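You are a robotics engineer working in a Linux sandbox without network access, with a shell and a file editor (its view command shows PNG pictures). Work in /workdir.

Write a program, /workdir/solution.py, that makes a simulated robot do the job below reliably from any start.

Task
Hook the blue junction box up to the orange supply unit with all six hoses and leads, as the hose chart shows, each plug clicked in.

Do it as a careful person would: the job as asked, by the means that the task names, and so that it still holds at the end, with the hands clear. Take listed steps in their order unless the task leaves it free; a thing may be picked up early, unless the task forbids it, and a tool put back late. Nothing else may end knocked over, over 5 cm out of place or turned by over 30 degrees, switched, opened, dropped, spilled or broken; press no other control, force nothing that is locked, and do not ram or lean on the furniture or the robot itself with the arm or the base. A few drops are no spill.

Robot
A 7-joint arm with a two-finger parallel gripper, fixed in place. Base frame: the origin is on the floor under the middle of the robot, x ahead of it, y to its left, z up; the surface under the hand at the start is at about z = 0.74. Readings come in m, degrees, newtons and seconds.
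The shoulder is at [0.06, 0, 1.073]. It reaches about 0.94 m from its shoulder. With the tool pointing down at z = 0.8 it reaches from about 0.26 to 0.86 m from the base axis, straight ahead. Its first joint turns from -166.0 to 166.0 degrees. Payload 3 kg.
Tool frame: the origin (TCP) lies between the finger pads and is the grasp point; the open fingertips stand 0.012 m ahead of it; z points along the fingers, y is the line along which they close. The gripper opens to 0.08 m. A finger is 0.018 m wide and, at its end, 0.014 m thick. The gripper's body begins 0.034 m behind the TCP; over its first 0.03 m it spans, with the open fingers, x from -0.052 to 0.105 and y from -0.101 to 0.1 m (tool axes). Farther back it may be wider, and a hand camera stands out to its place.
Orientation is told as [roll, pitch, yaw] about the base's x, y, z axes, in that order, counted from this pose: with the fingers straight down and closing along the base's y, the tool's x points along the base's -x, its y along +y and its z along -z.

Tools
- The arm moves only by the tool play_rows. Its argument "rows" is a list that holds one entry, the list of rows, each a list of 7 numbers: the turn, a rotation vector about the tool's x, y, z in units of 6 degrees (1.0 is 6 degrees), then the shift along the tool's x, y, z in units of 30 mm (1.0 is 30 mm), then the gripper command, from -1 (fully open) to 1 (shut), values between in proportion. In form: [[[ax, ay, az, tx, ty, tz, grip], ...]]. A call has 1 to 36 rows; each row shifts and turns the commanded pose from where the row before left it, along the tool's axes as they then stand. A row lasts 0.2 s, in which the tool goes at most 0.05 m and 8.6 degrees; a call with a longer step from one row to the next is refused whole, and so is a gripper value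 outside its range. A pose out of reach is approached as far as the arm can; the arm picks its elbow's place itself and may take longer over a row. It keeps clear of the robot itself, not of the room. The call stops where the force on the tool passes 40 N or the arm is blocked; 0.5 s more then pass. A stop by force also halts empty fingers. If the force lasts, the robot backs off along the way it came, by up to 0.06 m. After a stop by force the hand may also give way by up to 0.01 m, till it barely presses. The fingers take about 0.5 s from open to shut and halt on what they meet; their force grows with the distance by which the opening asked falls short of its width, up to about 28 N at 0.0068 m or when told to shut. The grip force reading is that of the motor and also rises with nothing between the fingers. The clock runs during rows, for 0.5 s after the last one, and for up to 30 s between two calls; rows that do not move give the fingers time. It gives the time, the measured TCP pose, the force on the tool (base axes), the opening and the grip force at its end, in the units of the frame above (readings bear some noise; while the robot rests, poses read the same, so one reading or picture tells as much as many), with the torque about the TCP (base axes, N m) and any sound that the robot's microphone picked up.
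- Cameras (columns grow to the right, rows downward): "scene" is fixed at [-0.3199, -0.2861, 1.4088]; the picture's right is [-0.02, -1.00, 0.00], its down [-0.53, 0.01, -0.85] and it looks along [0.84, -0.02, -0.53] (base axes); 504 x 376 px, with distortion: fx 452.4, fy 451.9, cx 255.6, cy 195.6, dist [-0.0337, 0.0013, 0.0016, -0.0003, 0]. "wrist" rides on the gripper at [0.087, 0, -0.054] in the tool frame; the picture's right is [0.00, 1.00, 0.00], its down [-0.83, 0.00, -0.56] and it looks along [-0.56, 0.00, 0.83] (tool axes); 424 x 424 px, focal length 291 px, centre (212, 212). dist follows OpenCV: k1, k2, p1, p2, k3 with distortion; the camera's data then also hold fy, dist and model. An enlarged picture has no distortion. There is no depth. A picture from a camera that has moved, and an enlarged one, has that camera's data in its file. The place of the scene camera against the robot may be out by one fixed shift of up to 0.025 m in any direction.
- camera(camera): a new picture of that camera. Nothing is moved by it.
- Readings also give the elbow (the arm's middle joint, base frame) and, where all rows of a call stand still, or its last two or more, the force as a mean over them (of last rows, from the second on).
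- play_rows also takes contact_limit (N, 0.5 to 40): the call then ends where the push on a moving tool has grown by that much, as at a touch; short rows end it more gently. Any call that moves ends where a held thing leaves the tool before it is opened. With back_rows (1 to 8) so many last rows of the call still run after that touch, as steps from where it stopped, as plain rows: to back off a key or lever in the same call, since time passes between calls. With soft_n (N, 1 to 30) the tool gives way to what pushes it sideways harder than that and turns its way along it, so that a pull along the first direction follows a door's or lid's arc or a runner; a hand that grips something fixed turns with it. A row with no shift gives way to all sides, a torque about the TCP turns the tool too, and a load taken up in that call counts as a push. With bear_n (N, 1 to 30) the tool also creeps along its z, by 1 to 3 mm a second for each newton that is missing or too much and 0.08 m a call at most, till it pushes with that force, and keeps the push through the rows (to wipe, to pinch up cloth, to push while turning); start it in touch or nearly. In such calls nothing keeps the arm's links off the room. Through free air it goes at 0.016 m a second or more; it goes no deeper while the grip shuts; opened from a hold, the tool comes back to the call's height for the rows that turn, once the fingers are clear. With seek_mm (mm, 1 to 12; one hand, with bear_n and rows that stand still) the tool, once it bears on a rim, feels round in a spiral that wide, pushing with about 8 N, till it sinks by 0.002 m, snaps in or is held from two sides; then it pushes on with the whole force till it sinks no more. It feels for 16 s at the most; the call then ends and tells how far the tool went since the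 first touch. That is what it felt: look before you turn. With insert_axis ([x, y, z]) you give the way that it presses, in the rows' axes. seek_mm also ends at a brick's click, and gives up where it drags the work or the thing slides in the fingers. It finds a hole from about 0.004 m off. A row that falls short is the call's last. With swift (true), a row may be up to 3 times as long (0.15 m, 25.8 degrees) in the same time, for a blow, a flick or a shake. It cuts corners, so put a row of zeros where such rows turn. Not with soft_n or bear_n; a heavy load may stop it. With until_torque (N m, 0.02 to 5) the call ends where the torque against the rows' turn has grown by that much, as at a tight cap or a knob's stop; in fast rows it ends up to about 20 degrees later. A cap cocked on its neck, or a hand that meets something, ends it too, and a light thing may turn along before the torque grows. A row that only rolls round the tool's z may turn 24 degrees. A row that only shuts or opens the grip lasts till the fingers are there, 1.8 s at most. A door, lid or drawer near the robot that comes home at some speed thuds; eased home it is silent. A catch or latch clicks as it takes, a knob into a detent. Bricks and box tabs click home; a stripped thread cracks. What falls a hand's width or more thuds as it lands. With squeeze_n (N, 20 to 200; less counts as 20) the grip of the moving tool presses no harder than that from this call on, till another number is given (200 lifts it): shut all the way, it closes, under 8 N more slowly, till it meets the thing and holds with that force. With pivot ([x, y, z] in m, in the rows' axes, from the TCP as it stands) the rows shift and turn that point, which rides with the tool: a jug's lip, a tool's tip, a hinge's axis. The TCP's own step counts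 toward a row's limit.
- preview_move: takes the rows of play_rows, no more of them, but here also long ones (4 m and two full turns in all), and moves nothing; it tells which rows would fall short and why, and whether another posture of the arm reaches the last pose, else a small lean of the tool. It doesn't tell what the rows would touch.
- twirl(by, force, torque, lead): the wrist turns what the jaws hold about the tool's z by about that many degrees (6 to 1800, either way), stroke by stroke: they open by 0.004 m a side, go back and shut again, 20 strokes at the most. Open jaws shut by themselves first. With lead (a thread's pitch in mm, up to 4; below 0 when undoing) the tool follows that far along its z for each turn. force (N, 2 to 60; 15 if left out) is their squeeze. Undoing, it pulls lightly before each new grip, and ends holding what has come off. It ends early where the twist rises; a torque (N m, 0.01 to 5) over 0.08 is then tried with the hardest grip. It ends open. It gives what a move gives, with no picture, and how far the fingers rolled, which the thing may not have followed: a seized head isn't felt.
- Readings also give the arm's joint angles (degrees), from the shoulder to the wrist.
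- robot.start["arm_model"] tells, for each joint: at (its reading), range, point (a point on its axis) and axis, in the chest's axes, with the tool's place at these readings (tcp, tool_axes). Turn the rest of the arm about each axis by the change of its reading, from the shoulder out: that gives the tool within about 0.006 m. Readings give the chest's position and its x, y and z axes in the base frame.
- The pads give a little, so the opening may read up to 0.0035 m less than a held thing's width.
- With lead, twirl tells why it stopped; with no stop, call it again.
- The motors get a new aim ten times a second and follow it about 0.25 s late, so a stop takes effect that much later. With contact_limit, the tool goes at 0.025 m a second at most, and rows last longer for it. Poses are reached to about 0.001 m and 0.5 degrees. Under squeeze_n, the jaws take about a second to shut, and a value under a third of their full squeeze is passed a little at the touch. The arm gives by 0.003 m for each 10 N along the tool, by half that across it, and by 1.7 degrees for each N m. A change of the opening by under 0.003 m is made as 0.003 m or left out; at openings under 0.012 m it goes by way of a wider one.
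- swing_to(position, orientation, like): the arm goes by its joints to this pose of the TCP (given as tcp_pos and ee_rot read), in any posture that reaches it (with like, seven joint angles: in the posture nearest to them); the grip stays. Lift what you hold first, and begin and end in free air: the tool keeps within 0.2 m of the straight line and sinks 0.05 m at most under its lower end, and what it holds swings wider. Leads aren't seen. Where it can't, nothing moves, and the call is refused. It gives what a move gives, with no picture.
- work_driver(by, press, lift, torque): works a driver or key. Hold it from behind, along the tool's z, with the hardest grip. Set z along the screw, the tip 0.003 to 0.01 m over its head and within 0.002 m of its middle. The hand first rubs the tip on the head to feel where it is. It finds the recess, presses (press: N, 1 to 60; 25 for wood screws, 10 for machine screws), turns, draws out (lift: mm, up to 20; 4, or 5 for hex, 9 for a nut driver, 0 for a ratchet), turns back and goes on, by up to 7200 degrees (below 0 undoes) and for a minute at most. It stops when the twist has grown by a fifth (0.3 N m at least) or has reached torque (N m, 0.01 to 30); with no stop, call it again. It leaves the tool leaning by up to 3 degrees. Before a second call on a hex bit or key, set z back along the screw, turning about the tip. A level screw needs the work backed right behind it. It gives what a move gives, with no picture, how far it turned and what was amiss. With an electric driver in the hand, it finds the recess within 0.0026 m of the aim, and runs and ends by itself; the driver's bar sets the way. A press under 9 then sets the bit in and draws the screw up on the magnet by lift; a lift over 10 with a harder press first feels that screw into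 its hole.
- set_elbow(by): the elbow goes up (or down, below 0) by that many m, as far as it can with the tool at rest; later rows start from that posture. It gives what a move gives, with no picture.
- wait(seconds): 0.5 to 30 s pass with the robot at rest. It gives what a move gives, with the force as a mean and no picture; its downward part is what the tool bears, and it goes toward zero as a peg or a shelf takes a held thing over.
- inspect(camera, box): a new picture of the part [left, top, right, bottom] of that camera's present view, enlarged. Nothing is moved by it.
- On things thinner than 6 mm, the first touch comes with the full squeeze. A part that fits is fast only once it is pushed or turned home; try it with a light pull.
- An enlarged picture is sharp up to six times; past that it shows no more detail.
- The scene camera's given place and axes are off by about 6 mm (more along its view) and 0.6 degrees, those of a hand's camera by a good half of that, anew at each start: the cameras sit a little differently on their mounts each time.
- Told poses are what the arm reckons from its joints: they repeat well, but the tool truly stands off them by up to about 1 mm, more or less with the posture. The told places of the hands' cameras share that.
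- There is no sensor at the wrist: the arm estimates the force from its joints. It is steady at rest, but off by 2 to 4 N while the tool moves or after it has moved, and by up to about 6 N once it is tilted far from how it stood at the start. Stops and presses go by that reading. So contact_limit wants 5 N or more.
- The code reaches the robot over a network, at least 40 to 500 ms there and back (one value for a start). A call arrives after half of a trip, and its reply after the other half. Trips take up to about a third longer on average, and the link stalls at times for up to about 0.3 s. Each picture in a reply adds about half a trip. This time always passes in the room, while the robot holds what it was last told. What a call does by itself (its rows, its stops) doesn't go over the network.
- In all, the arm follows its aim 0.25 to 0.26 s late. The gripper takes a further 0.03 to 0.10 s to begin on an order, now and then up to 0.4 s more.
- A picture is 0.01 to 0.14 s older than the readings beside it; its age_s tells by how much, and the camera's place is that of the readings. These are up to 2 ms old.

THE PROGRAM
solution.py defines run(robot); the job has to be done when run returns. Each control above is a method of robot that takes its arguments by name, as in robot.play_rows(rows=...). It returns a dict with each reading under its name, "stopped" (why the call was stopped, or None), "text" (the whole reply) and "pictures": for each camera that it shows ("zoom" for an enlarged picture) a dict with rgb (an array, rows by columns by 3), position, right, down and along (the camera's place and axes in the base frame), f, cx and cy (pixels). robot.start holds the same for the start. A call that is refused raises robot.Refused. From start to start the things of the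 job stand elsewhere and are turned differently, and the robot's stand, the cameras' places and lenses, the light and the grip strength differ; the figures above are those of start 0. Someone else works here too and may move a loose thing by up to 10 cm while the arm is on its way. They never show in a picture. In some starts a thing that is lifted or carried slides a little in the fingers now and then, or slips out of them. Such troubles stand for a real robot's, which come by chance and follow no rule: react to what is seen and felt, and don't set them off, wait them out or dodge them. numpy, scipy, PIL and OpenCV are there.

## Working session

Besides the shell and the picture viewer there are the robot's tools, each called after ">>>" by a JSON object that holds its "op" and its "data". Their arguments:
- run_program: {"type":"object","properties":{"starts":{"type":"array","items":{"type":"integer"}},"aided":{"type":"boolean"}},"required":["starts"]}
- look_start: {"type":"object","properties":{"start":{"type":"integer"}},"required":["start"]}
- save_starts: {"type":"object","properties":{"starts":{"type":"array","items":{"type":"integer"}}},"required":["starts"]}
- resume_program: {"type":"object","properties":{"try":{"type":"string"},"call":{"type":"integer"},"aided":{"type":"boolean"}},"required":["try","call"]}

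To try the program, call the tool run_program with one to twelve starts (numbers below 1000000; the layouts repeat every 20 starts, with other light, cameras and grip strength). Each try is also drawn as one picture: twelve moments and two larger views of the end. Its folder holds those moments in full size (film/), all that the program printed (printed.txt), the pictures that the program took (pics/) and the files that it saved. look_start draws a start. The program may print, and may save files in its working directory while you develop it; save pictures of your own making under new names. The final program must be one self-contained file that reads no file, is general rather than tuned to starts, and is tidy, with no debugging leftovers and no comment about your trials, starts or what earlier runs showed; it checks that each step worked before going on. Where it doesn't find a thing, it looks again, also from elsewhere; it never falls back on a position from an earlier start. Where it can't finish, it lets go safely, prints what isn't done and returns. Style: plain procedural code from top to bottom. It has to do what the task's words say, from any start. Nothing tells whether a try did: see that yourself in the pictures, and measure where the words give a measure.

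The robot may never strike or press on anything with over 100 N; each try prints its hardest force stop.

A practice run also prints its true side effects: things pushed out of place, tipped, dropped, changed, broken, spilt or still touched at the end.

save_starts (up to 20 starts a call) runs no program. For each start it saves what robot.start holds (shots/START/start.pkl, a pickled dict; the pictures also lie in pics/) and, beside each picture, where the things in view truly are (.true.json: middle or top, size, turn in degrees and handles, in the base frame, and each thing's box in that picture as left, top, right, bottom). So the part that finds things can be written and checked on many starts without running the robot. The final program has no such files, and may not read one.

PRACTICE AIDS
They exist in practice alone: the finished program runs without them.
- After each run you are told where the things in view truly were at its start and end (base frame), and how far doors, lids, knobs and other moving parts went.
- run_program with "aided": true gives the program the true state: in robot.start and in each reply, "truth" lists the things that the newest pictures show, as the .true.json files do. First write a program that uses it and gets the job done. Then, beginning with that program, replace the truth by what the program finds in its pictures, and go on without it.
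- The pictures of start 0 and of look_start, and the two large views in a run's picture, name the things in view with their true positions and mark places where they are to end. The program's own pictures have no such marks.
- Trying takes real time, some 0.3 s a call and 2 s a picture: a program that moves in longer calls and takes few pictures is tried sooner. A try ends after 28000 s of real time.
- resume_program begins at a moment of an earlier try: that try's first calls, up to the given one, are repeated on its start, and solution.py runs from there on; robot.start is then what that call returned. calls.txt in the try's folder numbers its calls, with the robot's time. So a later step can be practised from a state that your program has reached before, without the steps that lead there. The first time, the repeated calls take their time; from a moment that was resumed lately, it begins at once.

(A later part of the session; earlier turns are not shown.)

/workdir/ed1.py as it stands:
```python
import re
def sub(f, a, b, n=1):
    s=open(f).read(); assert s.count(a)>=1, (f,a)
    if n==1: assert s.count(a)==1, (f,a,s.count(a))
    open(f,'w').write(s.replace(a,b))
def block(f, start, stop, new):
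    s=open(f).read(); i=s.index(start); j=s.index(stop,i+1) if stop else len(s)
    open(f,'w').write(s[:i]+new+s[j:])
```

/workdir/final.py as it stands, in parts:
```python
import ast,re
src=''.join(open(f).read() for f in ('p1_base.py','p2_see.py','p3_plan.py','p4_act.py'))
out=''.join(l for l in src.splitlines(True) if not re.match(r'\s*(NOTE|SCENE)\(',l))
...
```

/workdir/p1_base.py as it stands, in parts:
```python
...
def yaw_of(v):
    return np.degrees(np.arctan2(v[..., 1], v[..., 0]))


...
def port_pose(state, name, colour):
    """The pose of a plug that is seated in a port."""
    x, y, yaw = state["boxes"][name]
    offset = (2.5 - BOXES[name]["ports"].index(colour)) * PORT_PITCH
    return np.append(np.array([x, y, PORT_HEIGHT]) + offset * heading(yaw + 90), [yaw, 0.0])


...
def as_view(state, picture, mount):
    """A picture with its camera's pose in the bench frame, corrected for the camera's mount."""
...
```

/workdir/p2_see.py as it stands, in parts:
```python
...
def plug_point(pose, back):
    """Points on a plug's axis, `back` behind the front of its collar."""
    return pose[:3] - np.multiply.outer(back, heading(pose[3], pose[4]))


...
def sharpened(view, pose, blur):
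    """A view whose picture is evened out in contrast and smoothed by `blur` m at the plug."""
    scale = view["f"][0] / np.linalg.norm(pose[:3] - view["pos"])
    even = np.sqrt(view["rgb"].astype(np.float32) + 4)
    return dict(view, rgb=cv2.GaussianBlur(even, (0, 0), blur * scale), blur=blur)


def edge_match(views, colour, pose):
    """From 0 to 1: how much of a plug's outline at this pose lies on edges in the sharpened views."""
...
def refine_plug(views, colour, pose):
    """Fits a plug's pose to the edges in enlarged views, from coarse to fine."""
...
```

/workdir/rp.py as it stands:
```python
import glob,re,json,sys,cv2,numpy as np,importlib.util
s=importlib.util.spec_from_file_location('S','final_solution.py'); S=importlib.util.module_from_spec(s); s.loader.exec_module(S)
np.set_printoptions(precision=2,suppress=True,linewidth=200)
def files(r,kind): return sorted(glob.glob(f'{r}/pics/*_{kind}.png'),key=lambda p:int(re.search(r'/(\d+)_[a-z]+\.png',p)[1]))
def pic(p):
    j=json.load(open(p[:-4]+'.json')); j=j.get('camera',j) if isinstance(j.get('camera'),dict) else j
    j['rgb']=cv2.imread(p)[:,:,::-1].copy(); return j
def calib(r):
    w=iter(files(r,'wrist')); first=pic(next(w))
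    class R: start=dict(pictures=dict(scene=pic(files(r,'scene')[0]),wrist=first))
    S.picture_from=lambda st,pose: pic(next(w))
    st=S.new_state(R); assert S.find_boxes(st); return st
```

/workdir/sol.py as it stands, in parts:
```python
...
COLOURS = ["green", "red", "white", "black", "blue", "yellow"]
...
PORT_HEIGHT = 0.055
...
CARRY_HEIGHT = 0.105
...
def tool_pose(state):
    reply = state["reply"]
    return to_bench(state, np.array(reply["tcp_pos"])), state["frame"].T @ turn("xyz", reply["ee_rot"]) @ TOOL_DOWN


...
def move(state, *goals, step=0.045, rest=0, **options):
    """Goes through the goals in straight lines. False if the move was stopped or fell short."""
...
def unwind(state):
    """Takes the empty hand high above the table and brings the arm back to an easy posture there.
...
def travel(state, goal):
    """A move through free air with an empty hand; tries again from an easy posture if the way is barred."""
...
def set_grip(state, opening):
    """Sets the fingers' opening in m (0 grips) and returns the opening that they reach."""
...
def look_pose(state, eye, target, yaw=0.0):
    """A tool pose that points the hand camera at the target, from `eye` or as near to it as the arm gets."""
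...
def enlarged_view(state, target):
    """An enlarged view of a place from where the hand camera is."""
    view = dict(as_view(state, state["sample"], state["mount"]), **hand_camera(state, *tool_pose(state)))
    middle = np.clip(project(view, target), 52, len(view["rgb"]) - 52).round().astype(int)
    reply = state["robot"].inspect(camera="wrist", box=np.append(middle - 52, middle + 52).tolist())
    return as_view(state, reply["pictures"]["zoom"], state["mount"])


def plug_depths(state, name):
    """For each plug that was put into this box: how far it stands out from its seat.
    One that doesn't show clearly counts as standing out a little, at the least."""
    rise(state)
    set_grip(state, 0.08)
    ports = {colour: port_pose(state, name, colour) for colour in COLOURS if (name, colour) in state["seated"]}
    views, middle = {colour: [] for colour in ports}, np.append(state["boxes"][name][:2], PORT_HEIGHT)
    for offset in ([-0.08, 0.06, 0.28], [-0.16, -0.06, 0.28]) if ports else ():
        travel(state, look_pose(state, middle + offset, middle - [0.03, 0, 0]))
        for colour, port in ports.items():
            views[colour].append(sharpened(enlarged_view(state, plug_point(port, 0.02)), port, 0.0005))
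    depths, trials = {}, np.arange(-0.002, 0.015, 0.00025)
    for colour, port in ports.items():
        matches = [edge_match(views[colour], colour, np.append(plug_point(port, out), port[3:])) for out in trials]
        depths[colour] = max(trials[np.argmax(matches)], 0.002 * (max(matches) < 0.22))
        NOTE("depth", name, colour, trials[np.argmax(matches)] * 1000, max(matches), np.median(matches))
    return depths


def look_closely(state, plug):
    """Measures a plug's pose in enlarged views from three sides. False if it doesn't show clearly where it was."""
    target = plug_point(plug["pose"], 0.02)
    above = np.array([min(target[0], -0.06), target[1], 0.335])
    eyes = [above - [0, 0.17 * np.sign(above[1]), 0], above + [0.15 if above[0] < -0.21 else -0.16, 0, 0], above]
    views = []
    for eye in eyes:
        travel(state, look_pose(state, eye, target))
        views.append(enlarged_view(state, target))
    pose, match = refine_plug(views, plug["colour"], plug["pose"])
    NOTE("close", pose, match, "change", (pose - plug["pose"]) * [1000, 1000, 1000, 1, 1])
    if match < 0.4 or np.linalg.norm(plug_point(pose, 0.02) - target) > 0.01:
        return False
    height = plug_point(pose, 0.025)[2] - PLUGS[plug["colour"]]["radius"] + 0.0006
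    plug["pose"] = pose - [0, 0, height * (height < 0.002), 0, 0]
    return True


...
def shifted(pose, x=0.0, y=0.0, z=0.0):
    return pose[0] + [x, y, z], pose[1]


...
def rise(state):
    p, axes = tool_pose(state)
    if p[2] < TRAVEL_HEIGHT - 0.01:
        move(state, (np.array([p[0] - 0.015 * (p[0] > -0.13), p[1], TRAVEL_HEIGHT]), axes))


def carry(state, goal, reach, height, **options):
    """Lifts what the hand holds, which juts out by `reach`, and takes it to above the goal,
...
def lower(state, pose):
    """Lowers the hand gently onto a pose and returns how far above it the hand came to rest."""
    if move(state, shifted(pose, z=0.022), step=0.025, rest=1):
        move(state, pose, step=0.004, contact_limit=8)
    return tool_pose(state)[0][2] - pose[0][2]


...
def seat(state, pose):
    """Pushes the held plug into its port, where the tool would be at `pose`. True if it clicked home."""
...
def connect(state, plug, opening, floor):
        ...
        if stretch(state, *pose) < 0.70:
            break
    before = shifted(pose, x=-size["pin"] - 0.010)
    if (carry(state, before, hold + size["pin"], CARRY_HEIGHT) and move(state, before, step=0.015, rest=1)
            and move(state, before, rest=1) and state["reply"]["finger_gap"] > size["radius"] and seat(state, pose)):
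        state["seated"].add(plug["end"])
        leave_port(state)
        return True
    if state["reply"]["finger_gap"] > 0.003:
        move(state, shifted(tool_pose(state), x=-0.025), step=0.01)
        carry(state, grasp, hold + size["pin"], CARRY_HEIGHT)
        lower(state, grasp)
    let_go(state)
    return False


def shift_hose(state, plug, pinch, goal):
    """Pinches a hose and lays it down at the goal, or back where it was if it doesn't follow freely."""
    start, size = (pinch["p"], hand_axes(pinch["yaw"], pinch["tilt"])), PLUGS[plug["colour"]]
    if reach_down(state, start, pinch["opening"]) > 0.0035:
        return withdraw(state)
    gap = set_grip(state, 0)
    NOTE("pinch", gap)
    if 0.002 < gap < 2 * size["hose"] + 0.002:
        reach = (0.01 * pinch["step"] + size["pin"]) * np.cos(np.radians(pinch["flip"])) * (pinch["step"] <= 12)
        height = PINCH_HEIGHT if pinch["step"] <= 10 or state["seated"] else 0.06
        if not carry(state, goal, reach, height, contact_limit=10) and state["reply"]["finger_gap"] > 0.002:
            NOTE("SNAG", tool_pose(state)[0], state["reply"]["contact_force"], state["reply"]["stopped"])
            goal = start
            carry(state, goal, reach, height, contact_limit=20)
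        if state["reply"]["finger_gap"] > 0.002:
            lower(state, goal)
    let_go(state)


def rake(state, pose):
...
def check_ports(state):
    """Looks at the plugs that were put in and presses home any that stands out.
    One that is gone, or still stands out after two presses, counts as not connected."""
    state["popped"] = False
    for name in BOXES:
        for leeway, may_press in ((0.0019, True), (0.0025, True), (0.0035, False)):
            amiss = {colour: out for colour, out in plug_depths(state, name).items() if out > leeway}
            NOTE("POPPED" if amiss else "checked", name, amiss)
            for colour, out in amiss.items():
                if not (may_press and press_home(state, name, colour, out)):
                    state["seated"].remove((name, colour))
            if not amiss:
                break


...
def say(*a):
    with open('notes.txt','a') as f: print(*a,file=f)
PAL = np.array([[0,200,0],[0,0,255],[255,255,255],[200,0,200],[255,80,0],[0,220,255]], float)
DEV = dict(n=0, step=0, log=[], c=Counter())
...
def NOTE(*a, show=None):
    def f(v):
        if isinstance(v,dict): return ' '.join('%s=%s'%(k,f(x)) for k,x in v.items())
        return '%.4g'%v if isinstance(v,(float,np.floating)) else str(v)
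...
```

```bash
cd /workdir && cat > rq.py <<'EOF'
from rp import *
from scipy.optimize import minimize
from multiprocessing import Pool
def one(r):
    st=calib(r); z=files(r,'zoom'); z=z[-24:] if '214' not in r else z[-36:-12]
    txt=''
    for b,name in enumerate(S.BOXES):
        txt+=f'{r[-3:]} {name[:3]} '
        for k,c in enumerate(S.COLOURS):
            port=S.port_pose(st,name,c)
            views=[S.sharpened(S.as_view(st,pic(z[12*b+6*v+k]),st['mount']),port,0.0005) for v in (0,1)]
            trials=np.arange(-0.002,0.015,0.00025)
            m=[S.edge_match(views,c,np.append(S.plug_point(port,o),port[3:])) for o in trials]
            p,q=S.refine_plug([S.as_view(st,pic(z[12*b+6*v+k]),st['mount']) for v in (0,1)],c,np.append(S.plug_point(port,trials[np.argmax(m)]),port[3:]))
            d=p-port
            txt+='%s %5.2f(%.2f) [%4.1f y%3.0f p%3.0f] '%(c[:2],trials[np.argmax(m)]*1e3,max(m),-d[0]*1e3,d[3],d[4])
        txt+='\n'
    return txt
print(''.join(Pool(4).map(one,sorted(glob.glob('runs/026_*')))))
EOF
python3 rq.py
```

```text
200 sup gr  0.00(0.54) [ 0.1 y  1 p -3] re  0.25(0.57) [ 0.4 y  0 p -3] wh  0.00(0.47) [ 0.4 y  3 p -3] bl  0.00(0.59) [ 0.4 y -1 p -3] bl  0.00(0.53) [ 0.3 y -0 p -3] ye  0.25(0.57) [ 0.2 y  2 p -4] 
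200 jun gr  0.00(0.53) [ 0.6 y -1 p -3] re  0.00(0.49) [ 0.8 y -2 p -3] wh  0.00(0.51) [ 0.3 y  0 p -3] bl  0.25(0.50) [ 0.7 y -1 p -3] bl  0.25(0.55) [ 0.6 y -0 p -4] ye  0.00(0.61) [ 0.6 y  2 p -4] 
201 sup gr -0.50(0.39) [-0.6 y  1 p -3] re -0.50(0.46) [-0.4 y  1 p -3] wh -0.25(0.24) [-0.1 y  5 p -3] bl -0.50(0.53) [-0.5 y -1 p -3] bl -0.50(0.50) [-0.4 y  0 p -3] ye  0.00(0.37) [-0.2 y  2 p -3] 
201 jun gr  0.00(0.27) [ 0.0 y -3 p -3] re -0.50(0.34) [-0.5 y -3 p -2] wh -0.25(0.46) [-0.6 y  1 p -2] bl -0.25(0.50) [-0.2 y -1 p -3] bl -0.25(0.54) [-0.3 y  0 p -3] ye -0.25(0.56) [ 0.1 y  2 p -4] 
202 sup gr  1.00(0.27) [ 0.1 y  2 p  0] re  0.00(0.41) [-0.3 y  1 p -3] wh -0.50(0.27) [-0.1 y  3 p -2] bl  0.00(0.54) [-0.4 y -1 p -2] bl  0.25(0.52) [-0.2 y -1 p -2] ye  0.00(0.37) [-0.3 y  2 p -3] 
202 jun gr  0.00(0.52) [ 0.1 y -1 p -4] re  0.00(0.51) [-0.1 y -2 p -3] wh  0.00(0.51) [-0.3 y -0 p -3] bl  0.00(0.53) [ 0.1 y -1 p -3] bl  0.00(0.52) [-0.2 y  0 p -3] ye  0.00(0.54) [-0.1 y  1 p -3] 
203 sup gr -1.00(0.52) [-1.0 y  1 p -3] re -1.25(0.55) [-1.4 y  1 p -3] wh -1.00(0.26) [-0.4 y  4 p -3] bl -1.00(0.51) [-1.5 y -0 p -3] bl -0.75(0.54) [-1.0 y  1 p -2] ye -0.75(0.54) [-0.7 y  2 p -3] 
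203 jun gr -0.75(0.32) [-1.1 y -1 p -2] re -1.00(0.34) [-1.8 y -2 p -2] wh -0.25(0.37) [-0.8 y -0 p -3] bl -0.75(0.35) [-1.4 y -0 p -2] bl -0.25(0.49) [-0.9 y  1 p -2] ye -0.25(0.57) [-0.1 y  2 p -5] 
204 sup gr  0.00(0.46) [ 0.3 y  1 p -3] re  0.25(0.41) [ 0.4 y  1 p -3] wh -0.25(0.29) [ 0.3 y  4 p -3] bl  0.00(0.55) [ 0.3 y -1 p -3] bl  0.00(0.54) [ 0.2 y -0 p -3] ye  0.25(0.38) [ 0.5 y  3 p -3] 
204 jun gr  0.75(0.34) [ 0.2 y -2 p -1] re -0.50(0.43) [-0.5 y -3 p -2] wh  0.00(0.41) [-0.1 y -1 p -2] bl -0.50(0.51) [-0.2 y -1 p -3] bl -0.25(0.56) [-0.2 y  1 p -3] ye  0.00(0.59) [ 0.4 y  2 p -5] 
205 sup gr -0.25(0.43) [-0.8 y  1 p -2] re  0.25(0.46) [-0.4 y  1 p -2] wh -0.50(0.34) [-0.7 y  2 p -2] bl -0.25(0.55) [-0.4 y -1 p -3] bl -0.50(0.53) [-0.8 y  0 p -2] ye -0.25(0.55) [-0.7 y  1 p -3] 
205 jun gr  0.00(0.42) [-0.2 y -1 p -2] re  0.00(0.34) [-0.3 y -2 p -1] wh  0.00(0.48) [-0.3 y -0 p -3] bl  0.50(0.41) [-0.1 y -1 p  0] bl  0.00(0.57) [-0.3 y  0 p -2] ye  0.00(0.60) [ 0.3 y  2 p -4] 
211 sup gr -0.75(0.46) [-0.6 y  1 p -3] re -0.50(0.45) [-0.4 y  0 p -3] wh -0.50(0.25) [-0.4 y  3 p -2] bl -0.25(0.55) [-0.3 y -1 p -2] bl -0.50(0.54) [-0.3 y  0 p -3] ye -0.75(0.58) [-0.6 y  1 p -3] 
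211 jun gr -0.75(0.54) [-0.7 y -0 p -3] re -0.50(0.56) [-0.6 y -2 p -3] wh -0.75(0.51) [-0.9 y  0 p -3] bl -0.50(0.55) [-0.4 y -1 p -3] bl -0.50(0.57) [-0.8 y  0 p -3] ye -0.75(0.61) [-0.6 y  2 p -4] 
212 sup gr -0.25(0.44) [-0.2 y  1 p -3] re  0.25(0.38) [-0.2 y  1 p -2] wh -0.50(0.27) [-0.6 y  2 p -1] bl  0.50(0.50) [-0.4 y -0 p -1] bl  0.25(0.51) [-0.2 y  0 p -2] ye -0.25(0.54) [-0.3 y  2 p -3] 
212 jun gr  1.00(0.42) [ 0.9 y -2 p -4] re  0.50(0.53) [ 0.7 y -3 p -3] wh  0.75(0.45) [ 0.5 y -0 p -3] bl  1.00(0.47) [ 0.7 y -1 p -3] bl  0.75(0.53) [ 0.8 y -1 p -4] ye  0.75(0.55) [ 0.5 y  2 p -4] 
214 sup gr -1.00(0.37) [-0.1 y  2 p -3] re -0.75(0.45) [ 0.4 y  1 p -2] wh -1.25(0.30) [ 0.8 y  4 p -4] bl -1.50(0.47) [-0.3 y -2 p -3] bl -1.00(0.35) [-0.2 y -0 p -2] ye -0.75(0.33) [ 0.4 y  2 p -4] 
214 jun gr -2.00(0.21) [-3.2 y -0 p -2] re -2.00(0.32) [-3.8 y -2 p -2] wh -2.00(0.25) [-2.7 y -0 p -1] bl -2.00(0.26) [-3.4 y -0 p -2] bl -2.00(0.22) [-3.2 y  0 p -1] ye -2.00(0.30) [-2.2 y  1 p -3] 
215 sup gr -0.50(0.31) [-0.7 y  3 p -3] re -0.75(0.47) [-1.0 y  1 p -3] wh -1.25(0.28) [-0.9 y  3 p -2] bl -1.00(0.56) [-1.1 y -1 p -3] bl -1.00(0.57) [-1.0 y  0 p -3] ye -1.00(0.59) [-0.8 y  2 p -4] 
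215 jun gr -0.25(0.32) [-1.0 y -2 p -1] re -0.75(0.38) [-1.3 y -2 p -1] wh -0.50(0.35) [-1.1 y -1 p -2] bl -0.75(0.48) [-1.1 y -1 p -2] bl -1.00(0.55) [-1.4 y -0 p -2] ye -1.00(0.60) [-1.1 y  1 p -3] 
217 sup gr  0.00(0.27) [-0.1 y  2 p -3] re -0.50(0.42) [-0.1 y  0 p -3] wh -0.75(0.29) [-0.2 y  3 p -3] bl -0.50(0.53) [-0.2 y -1 p -3] bl -0.50(0.52) [-0.2 y  0 p -3] ye -0.50(0.53) [-0.1 y  2 p -3] 
217 jun gr -0.50(0.36) [-0.6 y -2 p -2] re -0.75(0.55) [-0.6 y -2 p -2] wh -0.75(0.47) [-0.9 y  1 p -3] bl -0.75(0.53) [-0.5 y -1 p -3] bl -0.75(0.57) [-0.8 y  0 p -2] ye -0.75(0.55) [-0.6 y  2 p -4] 
219 sup gr  0.00(0.27) [-0.6 y  2 p -1] re -0.25(0.37) [-0.5 y  1 p -3] wh -0.75(0.25) [-1.0 y  3 p -1] bl  0.75(0.36) [-0.5 y  1 p -1] bl -0.50(0.49) [-0.6 y -0 p -4] ye -0.25(0.44) [-0.7 y  2 p -3] 
219 jun gr  1.00(0.53) [ 1.3 y -1 p -3] re  1.00(0.58) [ 1.2 y -2 p -2] wh  1.00(0.50) [ 1.4 y  0 p -4] bl  1.25(0.51) [ 1.6 y -1 p -3] bl  1.25(0.56) [ 1.3 y -0 p -3] ye  1.00(0.53) [ 1.8 y  2 p -5] 
```

```bash
cd /workdir && cat > rr.py <<'EOF'
from rp import *
from multiprocessing import Pool
orig=S.least_squares
def one(r):
    info=[]
    def ls(f,g,**k):
        res=orig(f,g,**k); J=res.jac; C=np.linalg.inv(J.T@J); info.append(((len(res.fun)-7)//2,np.median(abs(res.fun)),np.sqrt(np.diag(C))[[6,7,10]]*0.3e3)); return res
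    S.least_squares=ls
    st=calib(r)
    b=[st['origin']+st['frame']@np.append(x[:2],0) for x in st['boxes'].values()]
    return '%s sup %s jun %s z %.1f yaw %s mount %s %s n=%d med %.2f sd %s'%(r[-3:],b[0][:2]*1e3,b[1][:2]*1e3,b[0][2]*1e3,np.array([x[2] for x in st['boxes'].values()])+S.yaw_of(st['frame'][:,0]),st['mount'][:3]*1e3,np.degrees(st['mount'][3:]),*info[-1])
print('\n'.join(Pool(4).map(one,sorted(glob.glob('runs/026_*')))))
EOF
python3 rr.py
```

```text
200 sup [ 784.69 -156.87] jun [ 508.89 -432.5 ] z 739.4 yaw [-45.   -45.03] mount [ 4.54 -0.84 -4.12] [ 0.15 -0.2   0.  ] n=54 med 0.08 sd [0.82 0.14 0.13]
201 sup [665.73 394.66] jun [666.22   4.59] z 741.3 yaw [0.09 0.07] mount [2.01 0.11 4.6 ] [-0.33  0.42  0.04] n=45 med 0.06 sd [0.86 0.15 0.14]
202 sup [664.66 446.01] jun [665.07  56.2 ] z 740.3 yaw [0.04 0.03] mount [ 0.93  3.12 -5.68] [-0.04  0.54  0.22] n=40 med 0.10 sd [1.1  0.17 0.16]
203 sup [714.69 296.86] jun [715.   -93.27] z 741.9 yaw [0.   0.01] mount [1.7  1.2  1.51] [ 0.08 -0.28 -0.17] n=47 med 0.15 sd [0.96 0.19 0.17]
204 sup [ 750.22 -262.45] jun [ 474.26 -538.28] z 740.5 yaw [-44.98 -45.06] mount [ 0.92 -0.02  7.64] [ 0.28 -0.4   0.7 ] n=47 med 0.07 sd [0.81 0.14 0.13]
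205 sup [764.87 344.25] jun [764.2  -45.66] z 740.1 yaw [-0.05 -0.06] mount [ 2.07 -2.88  4.08] [-0.19  0.16  0.04] n=49 med 0.07 sd [0.86 0.15 0.12]
211 sup [764.   344.53] jun [764.15 -45.25] z 740.8 yaw [0.02 0.04] mount [2.27 0.34 5.53] [-0.21 -0.21  0.33] n=44 med 0.07 sd [0.91 0.15 0.14]
212 sup [715.59 346.78] jun [716.27 -43.42] z 739.5 yaw [0.09 0.11] mount [ 3.29 -3.12  7.55] [ 0.17 -0.43 -0.06] n=49 med 0.11 sd [0.87 0.14 0.13]
214 sup [716.35 392.77] jun [714.74   2.4 ] z 741.4 yaw [-0.17 -0.26] mount [1.4  2.35 7.23] [-0.46 -0.14  0.23] n=46 med 0.14 sd [0.92 0.16 0.14]
215 sup [664.91 295.84] jun [664.85 -94.03] z 741.2 yaw [-0.01 -0.02] mount [-1.87 -0.13  6.79] [-0.1  -0.21  0.08] n=45 med 0.08 sd [0.85 0.14 0.13]
217 sup [764.94 294.81] jun [764.92 -94.98] z 739.8 yaw [-0.    0.01] mount [ 1.15 -2.15 -1.82] [ 0.34  0.01 -0.08] n=48 med 0.05 sd [0.88 0.15 0.13]
219 sup [714.28 397.63] jun [715.06   7.49] z 738.7 yaw [0.08 0.09] mount [-4.06  1.08  5.73] [-0.15 -0.07 -0.19] n=45 med 0.09 sd [0.91 0.15 0.15]
```

```bash
cd /workdir && grep -B2 -A2 STOP runs/017_*/notes.txt runs/020_*/notes.txt runs/025_*/notes.txt | cut -c6-190 | sed 's/notes.txt//' | grep -v "plans\|hose " | head -60
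```

```text
017_start115/-  down [ 0.337 -0.29  -0.04 ] [-0.8, 0.6, 1.8] 0.0303
017_start115/-  grasp 0.0158 0.03 25 0.03256 0.002 [-32.235   0.3     7.178]
017_start115/:  STOP 645 play_rows stopped in row 4: the held thing left the tool; the commanded pose is now the me [0.1, 0.9, -0.3]
017_start115/-  FAILED
017_start115/---- step 23 call 660 t 1197.6 plugs 2 seated 10

017_start119/-  shift red [-0.105  0.221  0.009 84.03   0.   ] cost=-1.085 step=7 p=[-0.113  0.151  0.014] yaw=82.45 skew=0 tilt=8 flip=0 opening=0.02 to [-0.157  0.151  0.015]
017_start119/:  STOP 59 play_rows stopped in row 6: the force on the tool passed its limit at 40 N (the readings a [-0.4, -0.3, -0.7]
017_start119/-  down [0.235 0.257 1.22 ] [-0.4, -0.3, -0.7] 0.0202
017_start119/-  pinch 0.0051

017_start131/-  pull green [-0.011  0.186  0.011 85.301  0.   ] cost=1.475 step=25 p=[-0.034 -0.061  0.015] yaw=11.98 skew=-65 tilt=25 flip=0 opening=0.08 to [-0.134 -0.091  0.
017_start131/:  STOP 83 play_rows stopped in row 6: the force on the tool passed its limit at 40 N (the readings a [-1.3, 2.4, 2.2]
017_start131/-  down [-1.213  0.606  0.519] [-1.3, 2.4, 2.2] 0.0801
017_start131/-  pinch 0.0047

020_start146/-  touch 0.009137 [4.1, 2.2, 0.3] 0.0157 
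020_start146/-  seek [-3.831 -1.231  2.305] [-9.2, 14.7, -0.9] 
020_start146/:  STOP 267 play_rows stopped in row 10: the force on the tool passed its limit at 42 N (the readings  [-1.7, 2.7, 1.6]
020_start146/-  push [-2.931 -1.127  1.805] [-1.7, 2.7, 1.6] 
020_start146/-  seek [-2.443  2.174  1.305] [-7.9, 1.5, 1.8] 

020_start148/-  shift red [ -0.099  -0.206   0.009 273.573   0.   ] cost=-0.795 step=7 p=[-0.104 -0.136  0.015] yaw=-68.32 skew=20 tilt=25 flip=0 opening=0.02784 to [-0.16  -0.
020_start148/:  STOP 59 play_rows stopped in row 6: the force on the tool passed its limit at 40 N (the readings a [-1.0, -1.3, 2.0]
020_start148/-  down [-0.84  -0.483 -0.377] [-1.0, -1.3, 2.0] 0.0279
020_start148/-  pinch 0.005

025_start136/-  push [-5.713  0.045  0.412] [-2.4, -1.0, 0.8] 
025_start136/-  seek [ 1.987 -0.955  6.512] [-19.5, -0.1, -2.0] 
025_start136/:  STOP 100 play_rows stopped in row 7: the force on the tool passed its limit at 40 N (the readings a [-4.8, -1.8, 1.3]
025_start136/-  push [ 3.287 -0.655  6.212] [-4.8, -1.8, 1.3] 
025_start136/-  down [-0.663  0.545 -0.488] [-1.7, -1.0, 1.1] 0.0293
```

```bash
cd /workdir && cp final_solution.py old/final_026.py && cat > ed3.py <<'EOF'
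from ed1 import *
f='p4_act.py'
block(f,'def plug_depths','def look_closely','''def plug_depths(state, name):
    """For each plug that was put into this box: how far it stands out from its seat. A small offset that all
    share is the camera's. A plug that doesn't show clearly counts as standing out a little, at the least."""
    ports = {colour: port_pose(state, name, colour) for colour in COLOURS if (name, colour) in state["seated"]}
    if not ports:
        return {}
    rise(state)
    set_grip(state, 0.08)
    views, middle = {colour: [] for colour in ports}, np.append(state["boxes"][name][:2], PORT_HEIGHT)
    for offset in ([-0.08, 0.06, 0.28], [-0.16, -0.06, 0.28]):
        travel(state, look_pose(state, middle + offset, middle - [0.03, 0, 0]))
        for colour, port in ports.items():
            views[colour].append(sharpened(enlarged_view(state, plug_point(port, 0.02)), port, 0.0005))
    outs = np.arange(-0.005, 0.015, 0.00025)
    matches = np.array([[edge_match(views[colour], colour, np.append(plug_point(port, out), port[3:])) for out in outs]
                        for colour, port in ports.items()])
    depths = outs[matches.argmax(1)]
    NOTE("depth", name, depths * 1000, matches.max(1))
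    depths -= np.clip(np.median(depths), -0.004, 0.0015)
    return dict(zip(ports, np.maximum(depths, 0.001 * (matches.max(1) < 0.22))))


''')
sub(f,'((0.0019, True), (0.0025, True), (0.0035, False))','((0.0009, True), (0.0015, True), (0.003, False))')
sub(f,'''            for colour, out in amiss.items():
''','''            for colour, out in amiss.items():
                print(f"The {colour} plug at the {name} box does not look fully home.")
''')
sub(f,'''    if state["reply"]["finger_gap"] > 0.003:
        move(state, shifted(tool_pose(state), x=-0.025), step=0.01)
        carry(state, grasp, hold + size["pin"], CARRY_HEIGHT)
        lower(state, grasp)
''','''    if state["reply"]["finger_gap"] > 0.003:
        print(f"A {colour} plug did not go in and is laid back.")
        move(state, shifted(tool_pose(state), x=-0.025), step=0.01)
        carry(state, grasp, hold + size["pin"], CARRY_HEIGHT)
        lower(state, grasp)
    else:
        print(f"A {colour} plug slipped out of the fingers.")
''')
sub(f,'''        if state["reply"]["finger_gap"] > 0.002:
            lower(state, goal)
''','''        if state["reply"]["finger_gap"] > 0.002:
            lower(state, goal)
        else:
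            print(f"The {plug['colour']} hose slipped out of the fingers.")
''')
EOF
python3 ed3.py && python3 final.py && ./build.sh && python3 - <<'EOF'
from rp import *
import pickle,base64
st=calib('runs/026_start202'); st.pop('robot'); st.pop('reply'); st['seated']=set(S.ENDS); st['sample']['rgb']=None
open('solution.py','w').write(open('sol.py').read()+f'''
import base64
def _run(robot):
    state=pickle.loads(base64.b64decode({base64.b64encode(pickle.dumps(st))!r}))
    state['sample']['rgb']=np.zeros((424,424,3),np.uint8)
    state.update(robot=robot,reply=robot.start); DEV['state']=state
    check_ports(state); unwind(state)
''')
EOF
```

```text
1450 lines; longest 120
```

>>> {"op": "resume_program", "data": {"try": "026_start202", "call": 871}}

```text
start 202: the program ran to its end; ended at 1654 s after 57 calls; force stops 0; side effects: none; picture: runs/027_start202/film.png
truly, at the start (base frame, m): white air hose middle [0.554, 0.263, 0.744]; white plug middle [0.578, 0.553, 0.748], turned -5.0 degrees; white plug middle [0.53, -0.027, 0.748], turned -5.0 degrees; yellow gas hose middle [0.362, 0.249, 0.744]; yellow plug middle [0.356, 0.54, 0.748], turned 1.0 degrees; yellow plug middle [0.368, -0.042, 0.748], turned 1.0 degrees; green control lead middle [0.613, 0.15, 0.744]; green plug middle [0.604, 0.442, 0.75], turned 1.0 degrees; green plug middle [0.629, -0.142, 0.75], turned 6.0 degrees; blue water hose middle [0.413, 0.218, 0.744]; blue plug middle [0.414, 0.51, 0.748], turned 0.0 degrees; blue plug middle [0.414, -0.073, 0.748], turned 0.0 degrees; red water hose middle [0.641, 0.297, 0.744]; red plug middle [0.629, 0.588, 0.748], turned 0.0 degrees; red plug middle [0.656, 0.006, 0.748], turned 2.0 degrees; black welding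 lead middle [0.465, 0.25, 0.745]
truly, at the end (base frame, m): white air hose middle [0.552, 0.363, 0.776]; white plug middle [0.646, 0.584, 0.795], turned -86.0 degrees; white plug middle [0.646, 0.139, 0.795], turned 90.0 degrees; yellow gas hose middle [0.516, 0.361, 0.768]; yellow plug middle [0.646, 0.529, 0.794], turned -87.0 degrees; yellow plug middle [0.646, 0.195, 0.795], turned 90.0 degrees; green control lead middle [0.55, 0.249, 0.768]; green plug middle [0.643, 0.472, 0.794], turned -84.0 degrees; green plug middle [0.643, 0.027, 0.795], turned 90.0 degrees; blue water hose middle [0.516, 0.25, 0.77]; blue plug middle [0.646, 0.417, 0.794], turned -87.0 degrees; blue plug middle [0.646, 0.083, 0.795], turned 91.0 degrees; red water hose middle [0.553, 0.139, 0.774]; red plug middle [0.646, 0.36, 0.795], turned -88.0 degrees; red plug middle [0.646, -0.084, 0.795], turned 90.0 degrees; black welding lead middle [0.508, 0.138, 0.765]
The green plug at the supply box does not look fully home.
real 40 steps 0 {'UNWIND': 1}
```

```bash
cd /workdir && cat runs/027_start202/notes.txt | cut -c1-140; python3 final.py
```

```text
  depth supply [ 1.25  0.   -0.25  0.    0.25  0.  ] [0.282 0.419 0.279 0.547 0.537 0.378]
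  POPPED supply green=0.00125
  down [ 0.108  1.221 -0.568] [0.0, -0.4, 0.9] 0.034
  press [-0.643  0.221  0.432] [-3.1, -3.4, 1.5] stopped in row 9: the force on the tool changed by as much as was asked; the commanded pose
  depth supply [1.   0.25 0.25 0.25 0.5  0.25] [0.28  0.395 0.277 0.539 0.529 0.353]
  checked supply 
  depth junction [0.25 0.25 0.25 0.25 0.25 0.  ] [0.53  0.522 0.518 0.536 0.564 0.567]
  checked junction 
  UNWIND [-0.118 -0.188  0.381] [-87. -40.  73. 114.  42.  95. -31.]
--- step 0 call 57 t 1653.9 plugs 0 seated 12
1450 lines; longest 120
```

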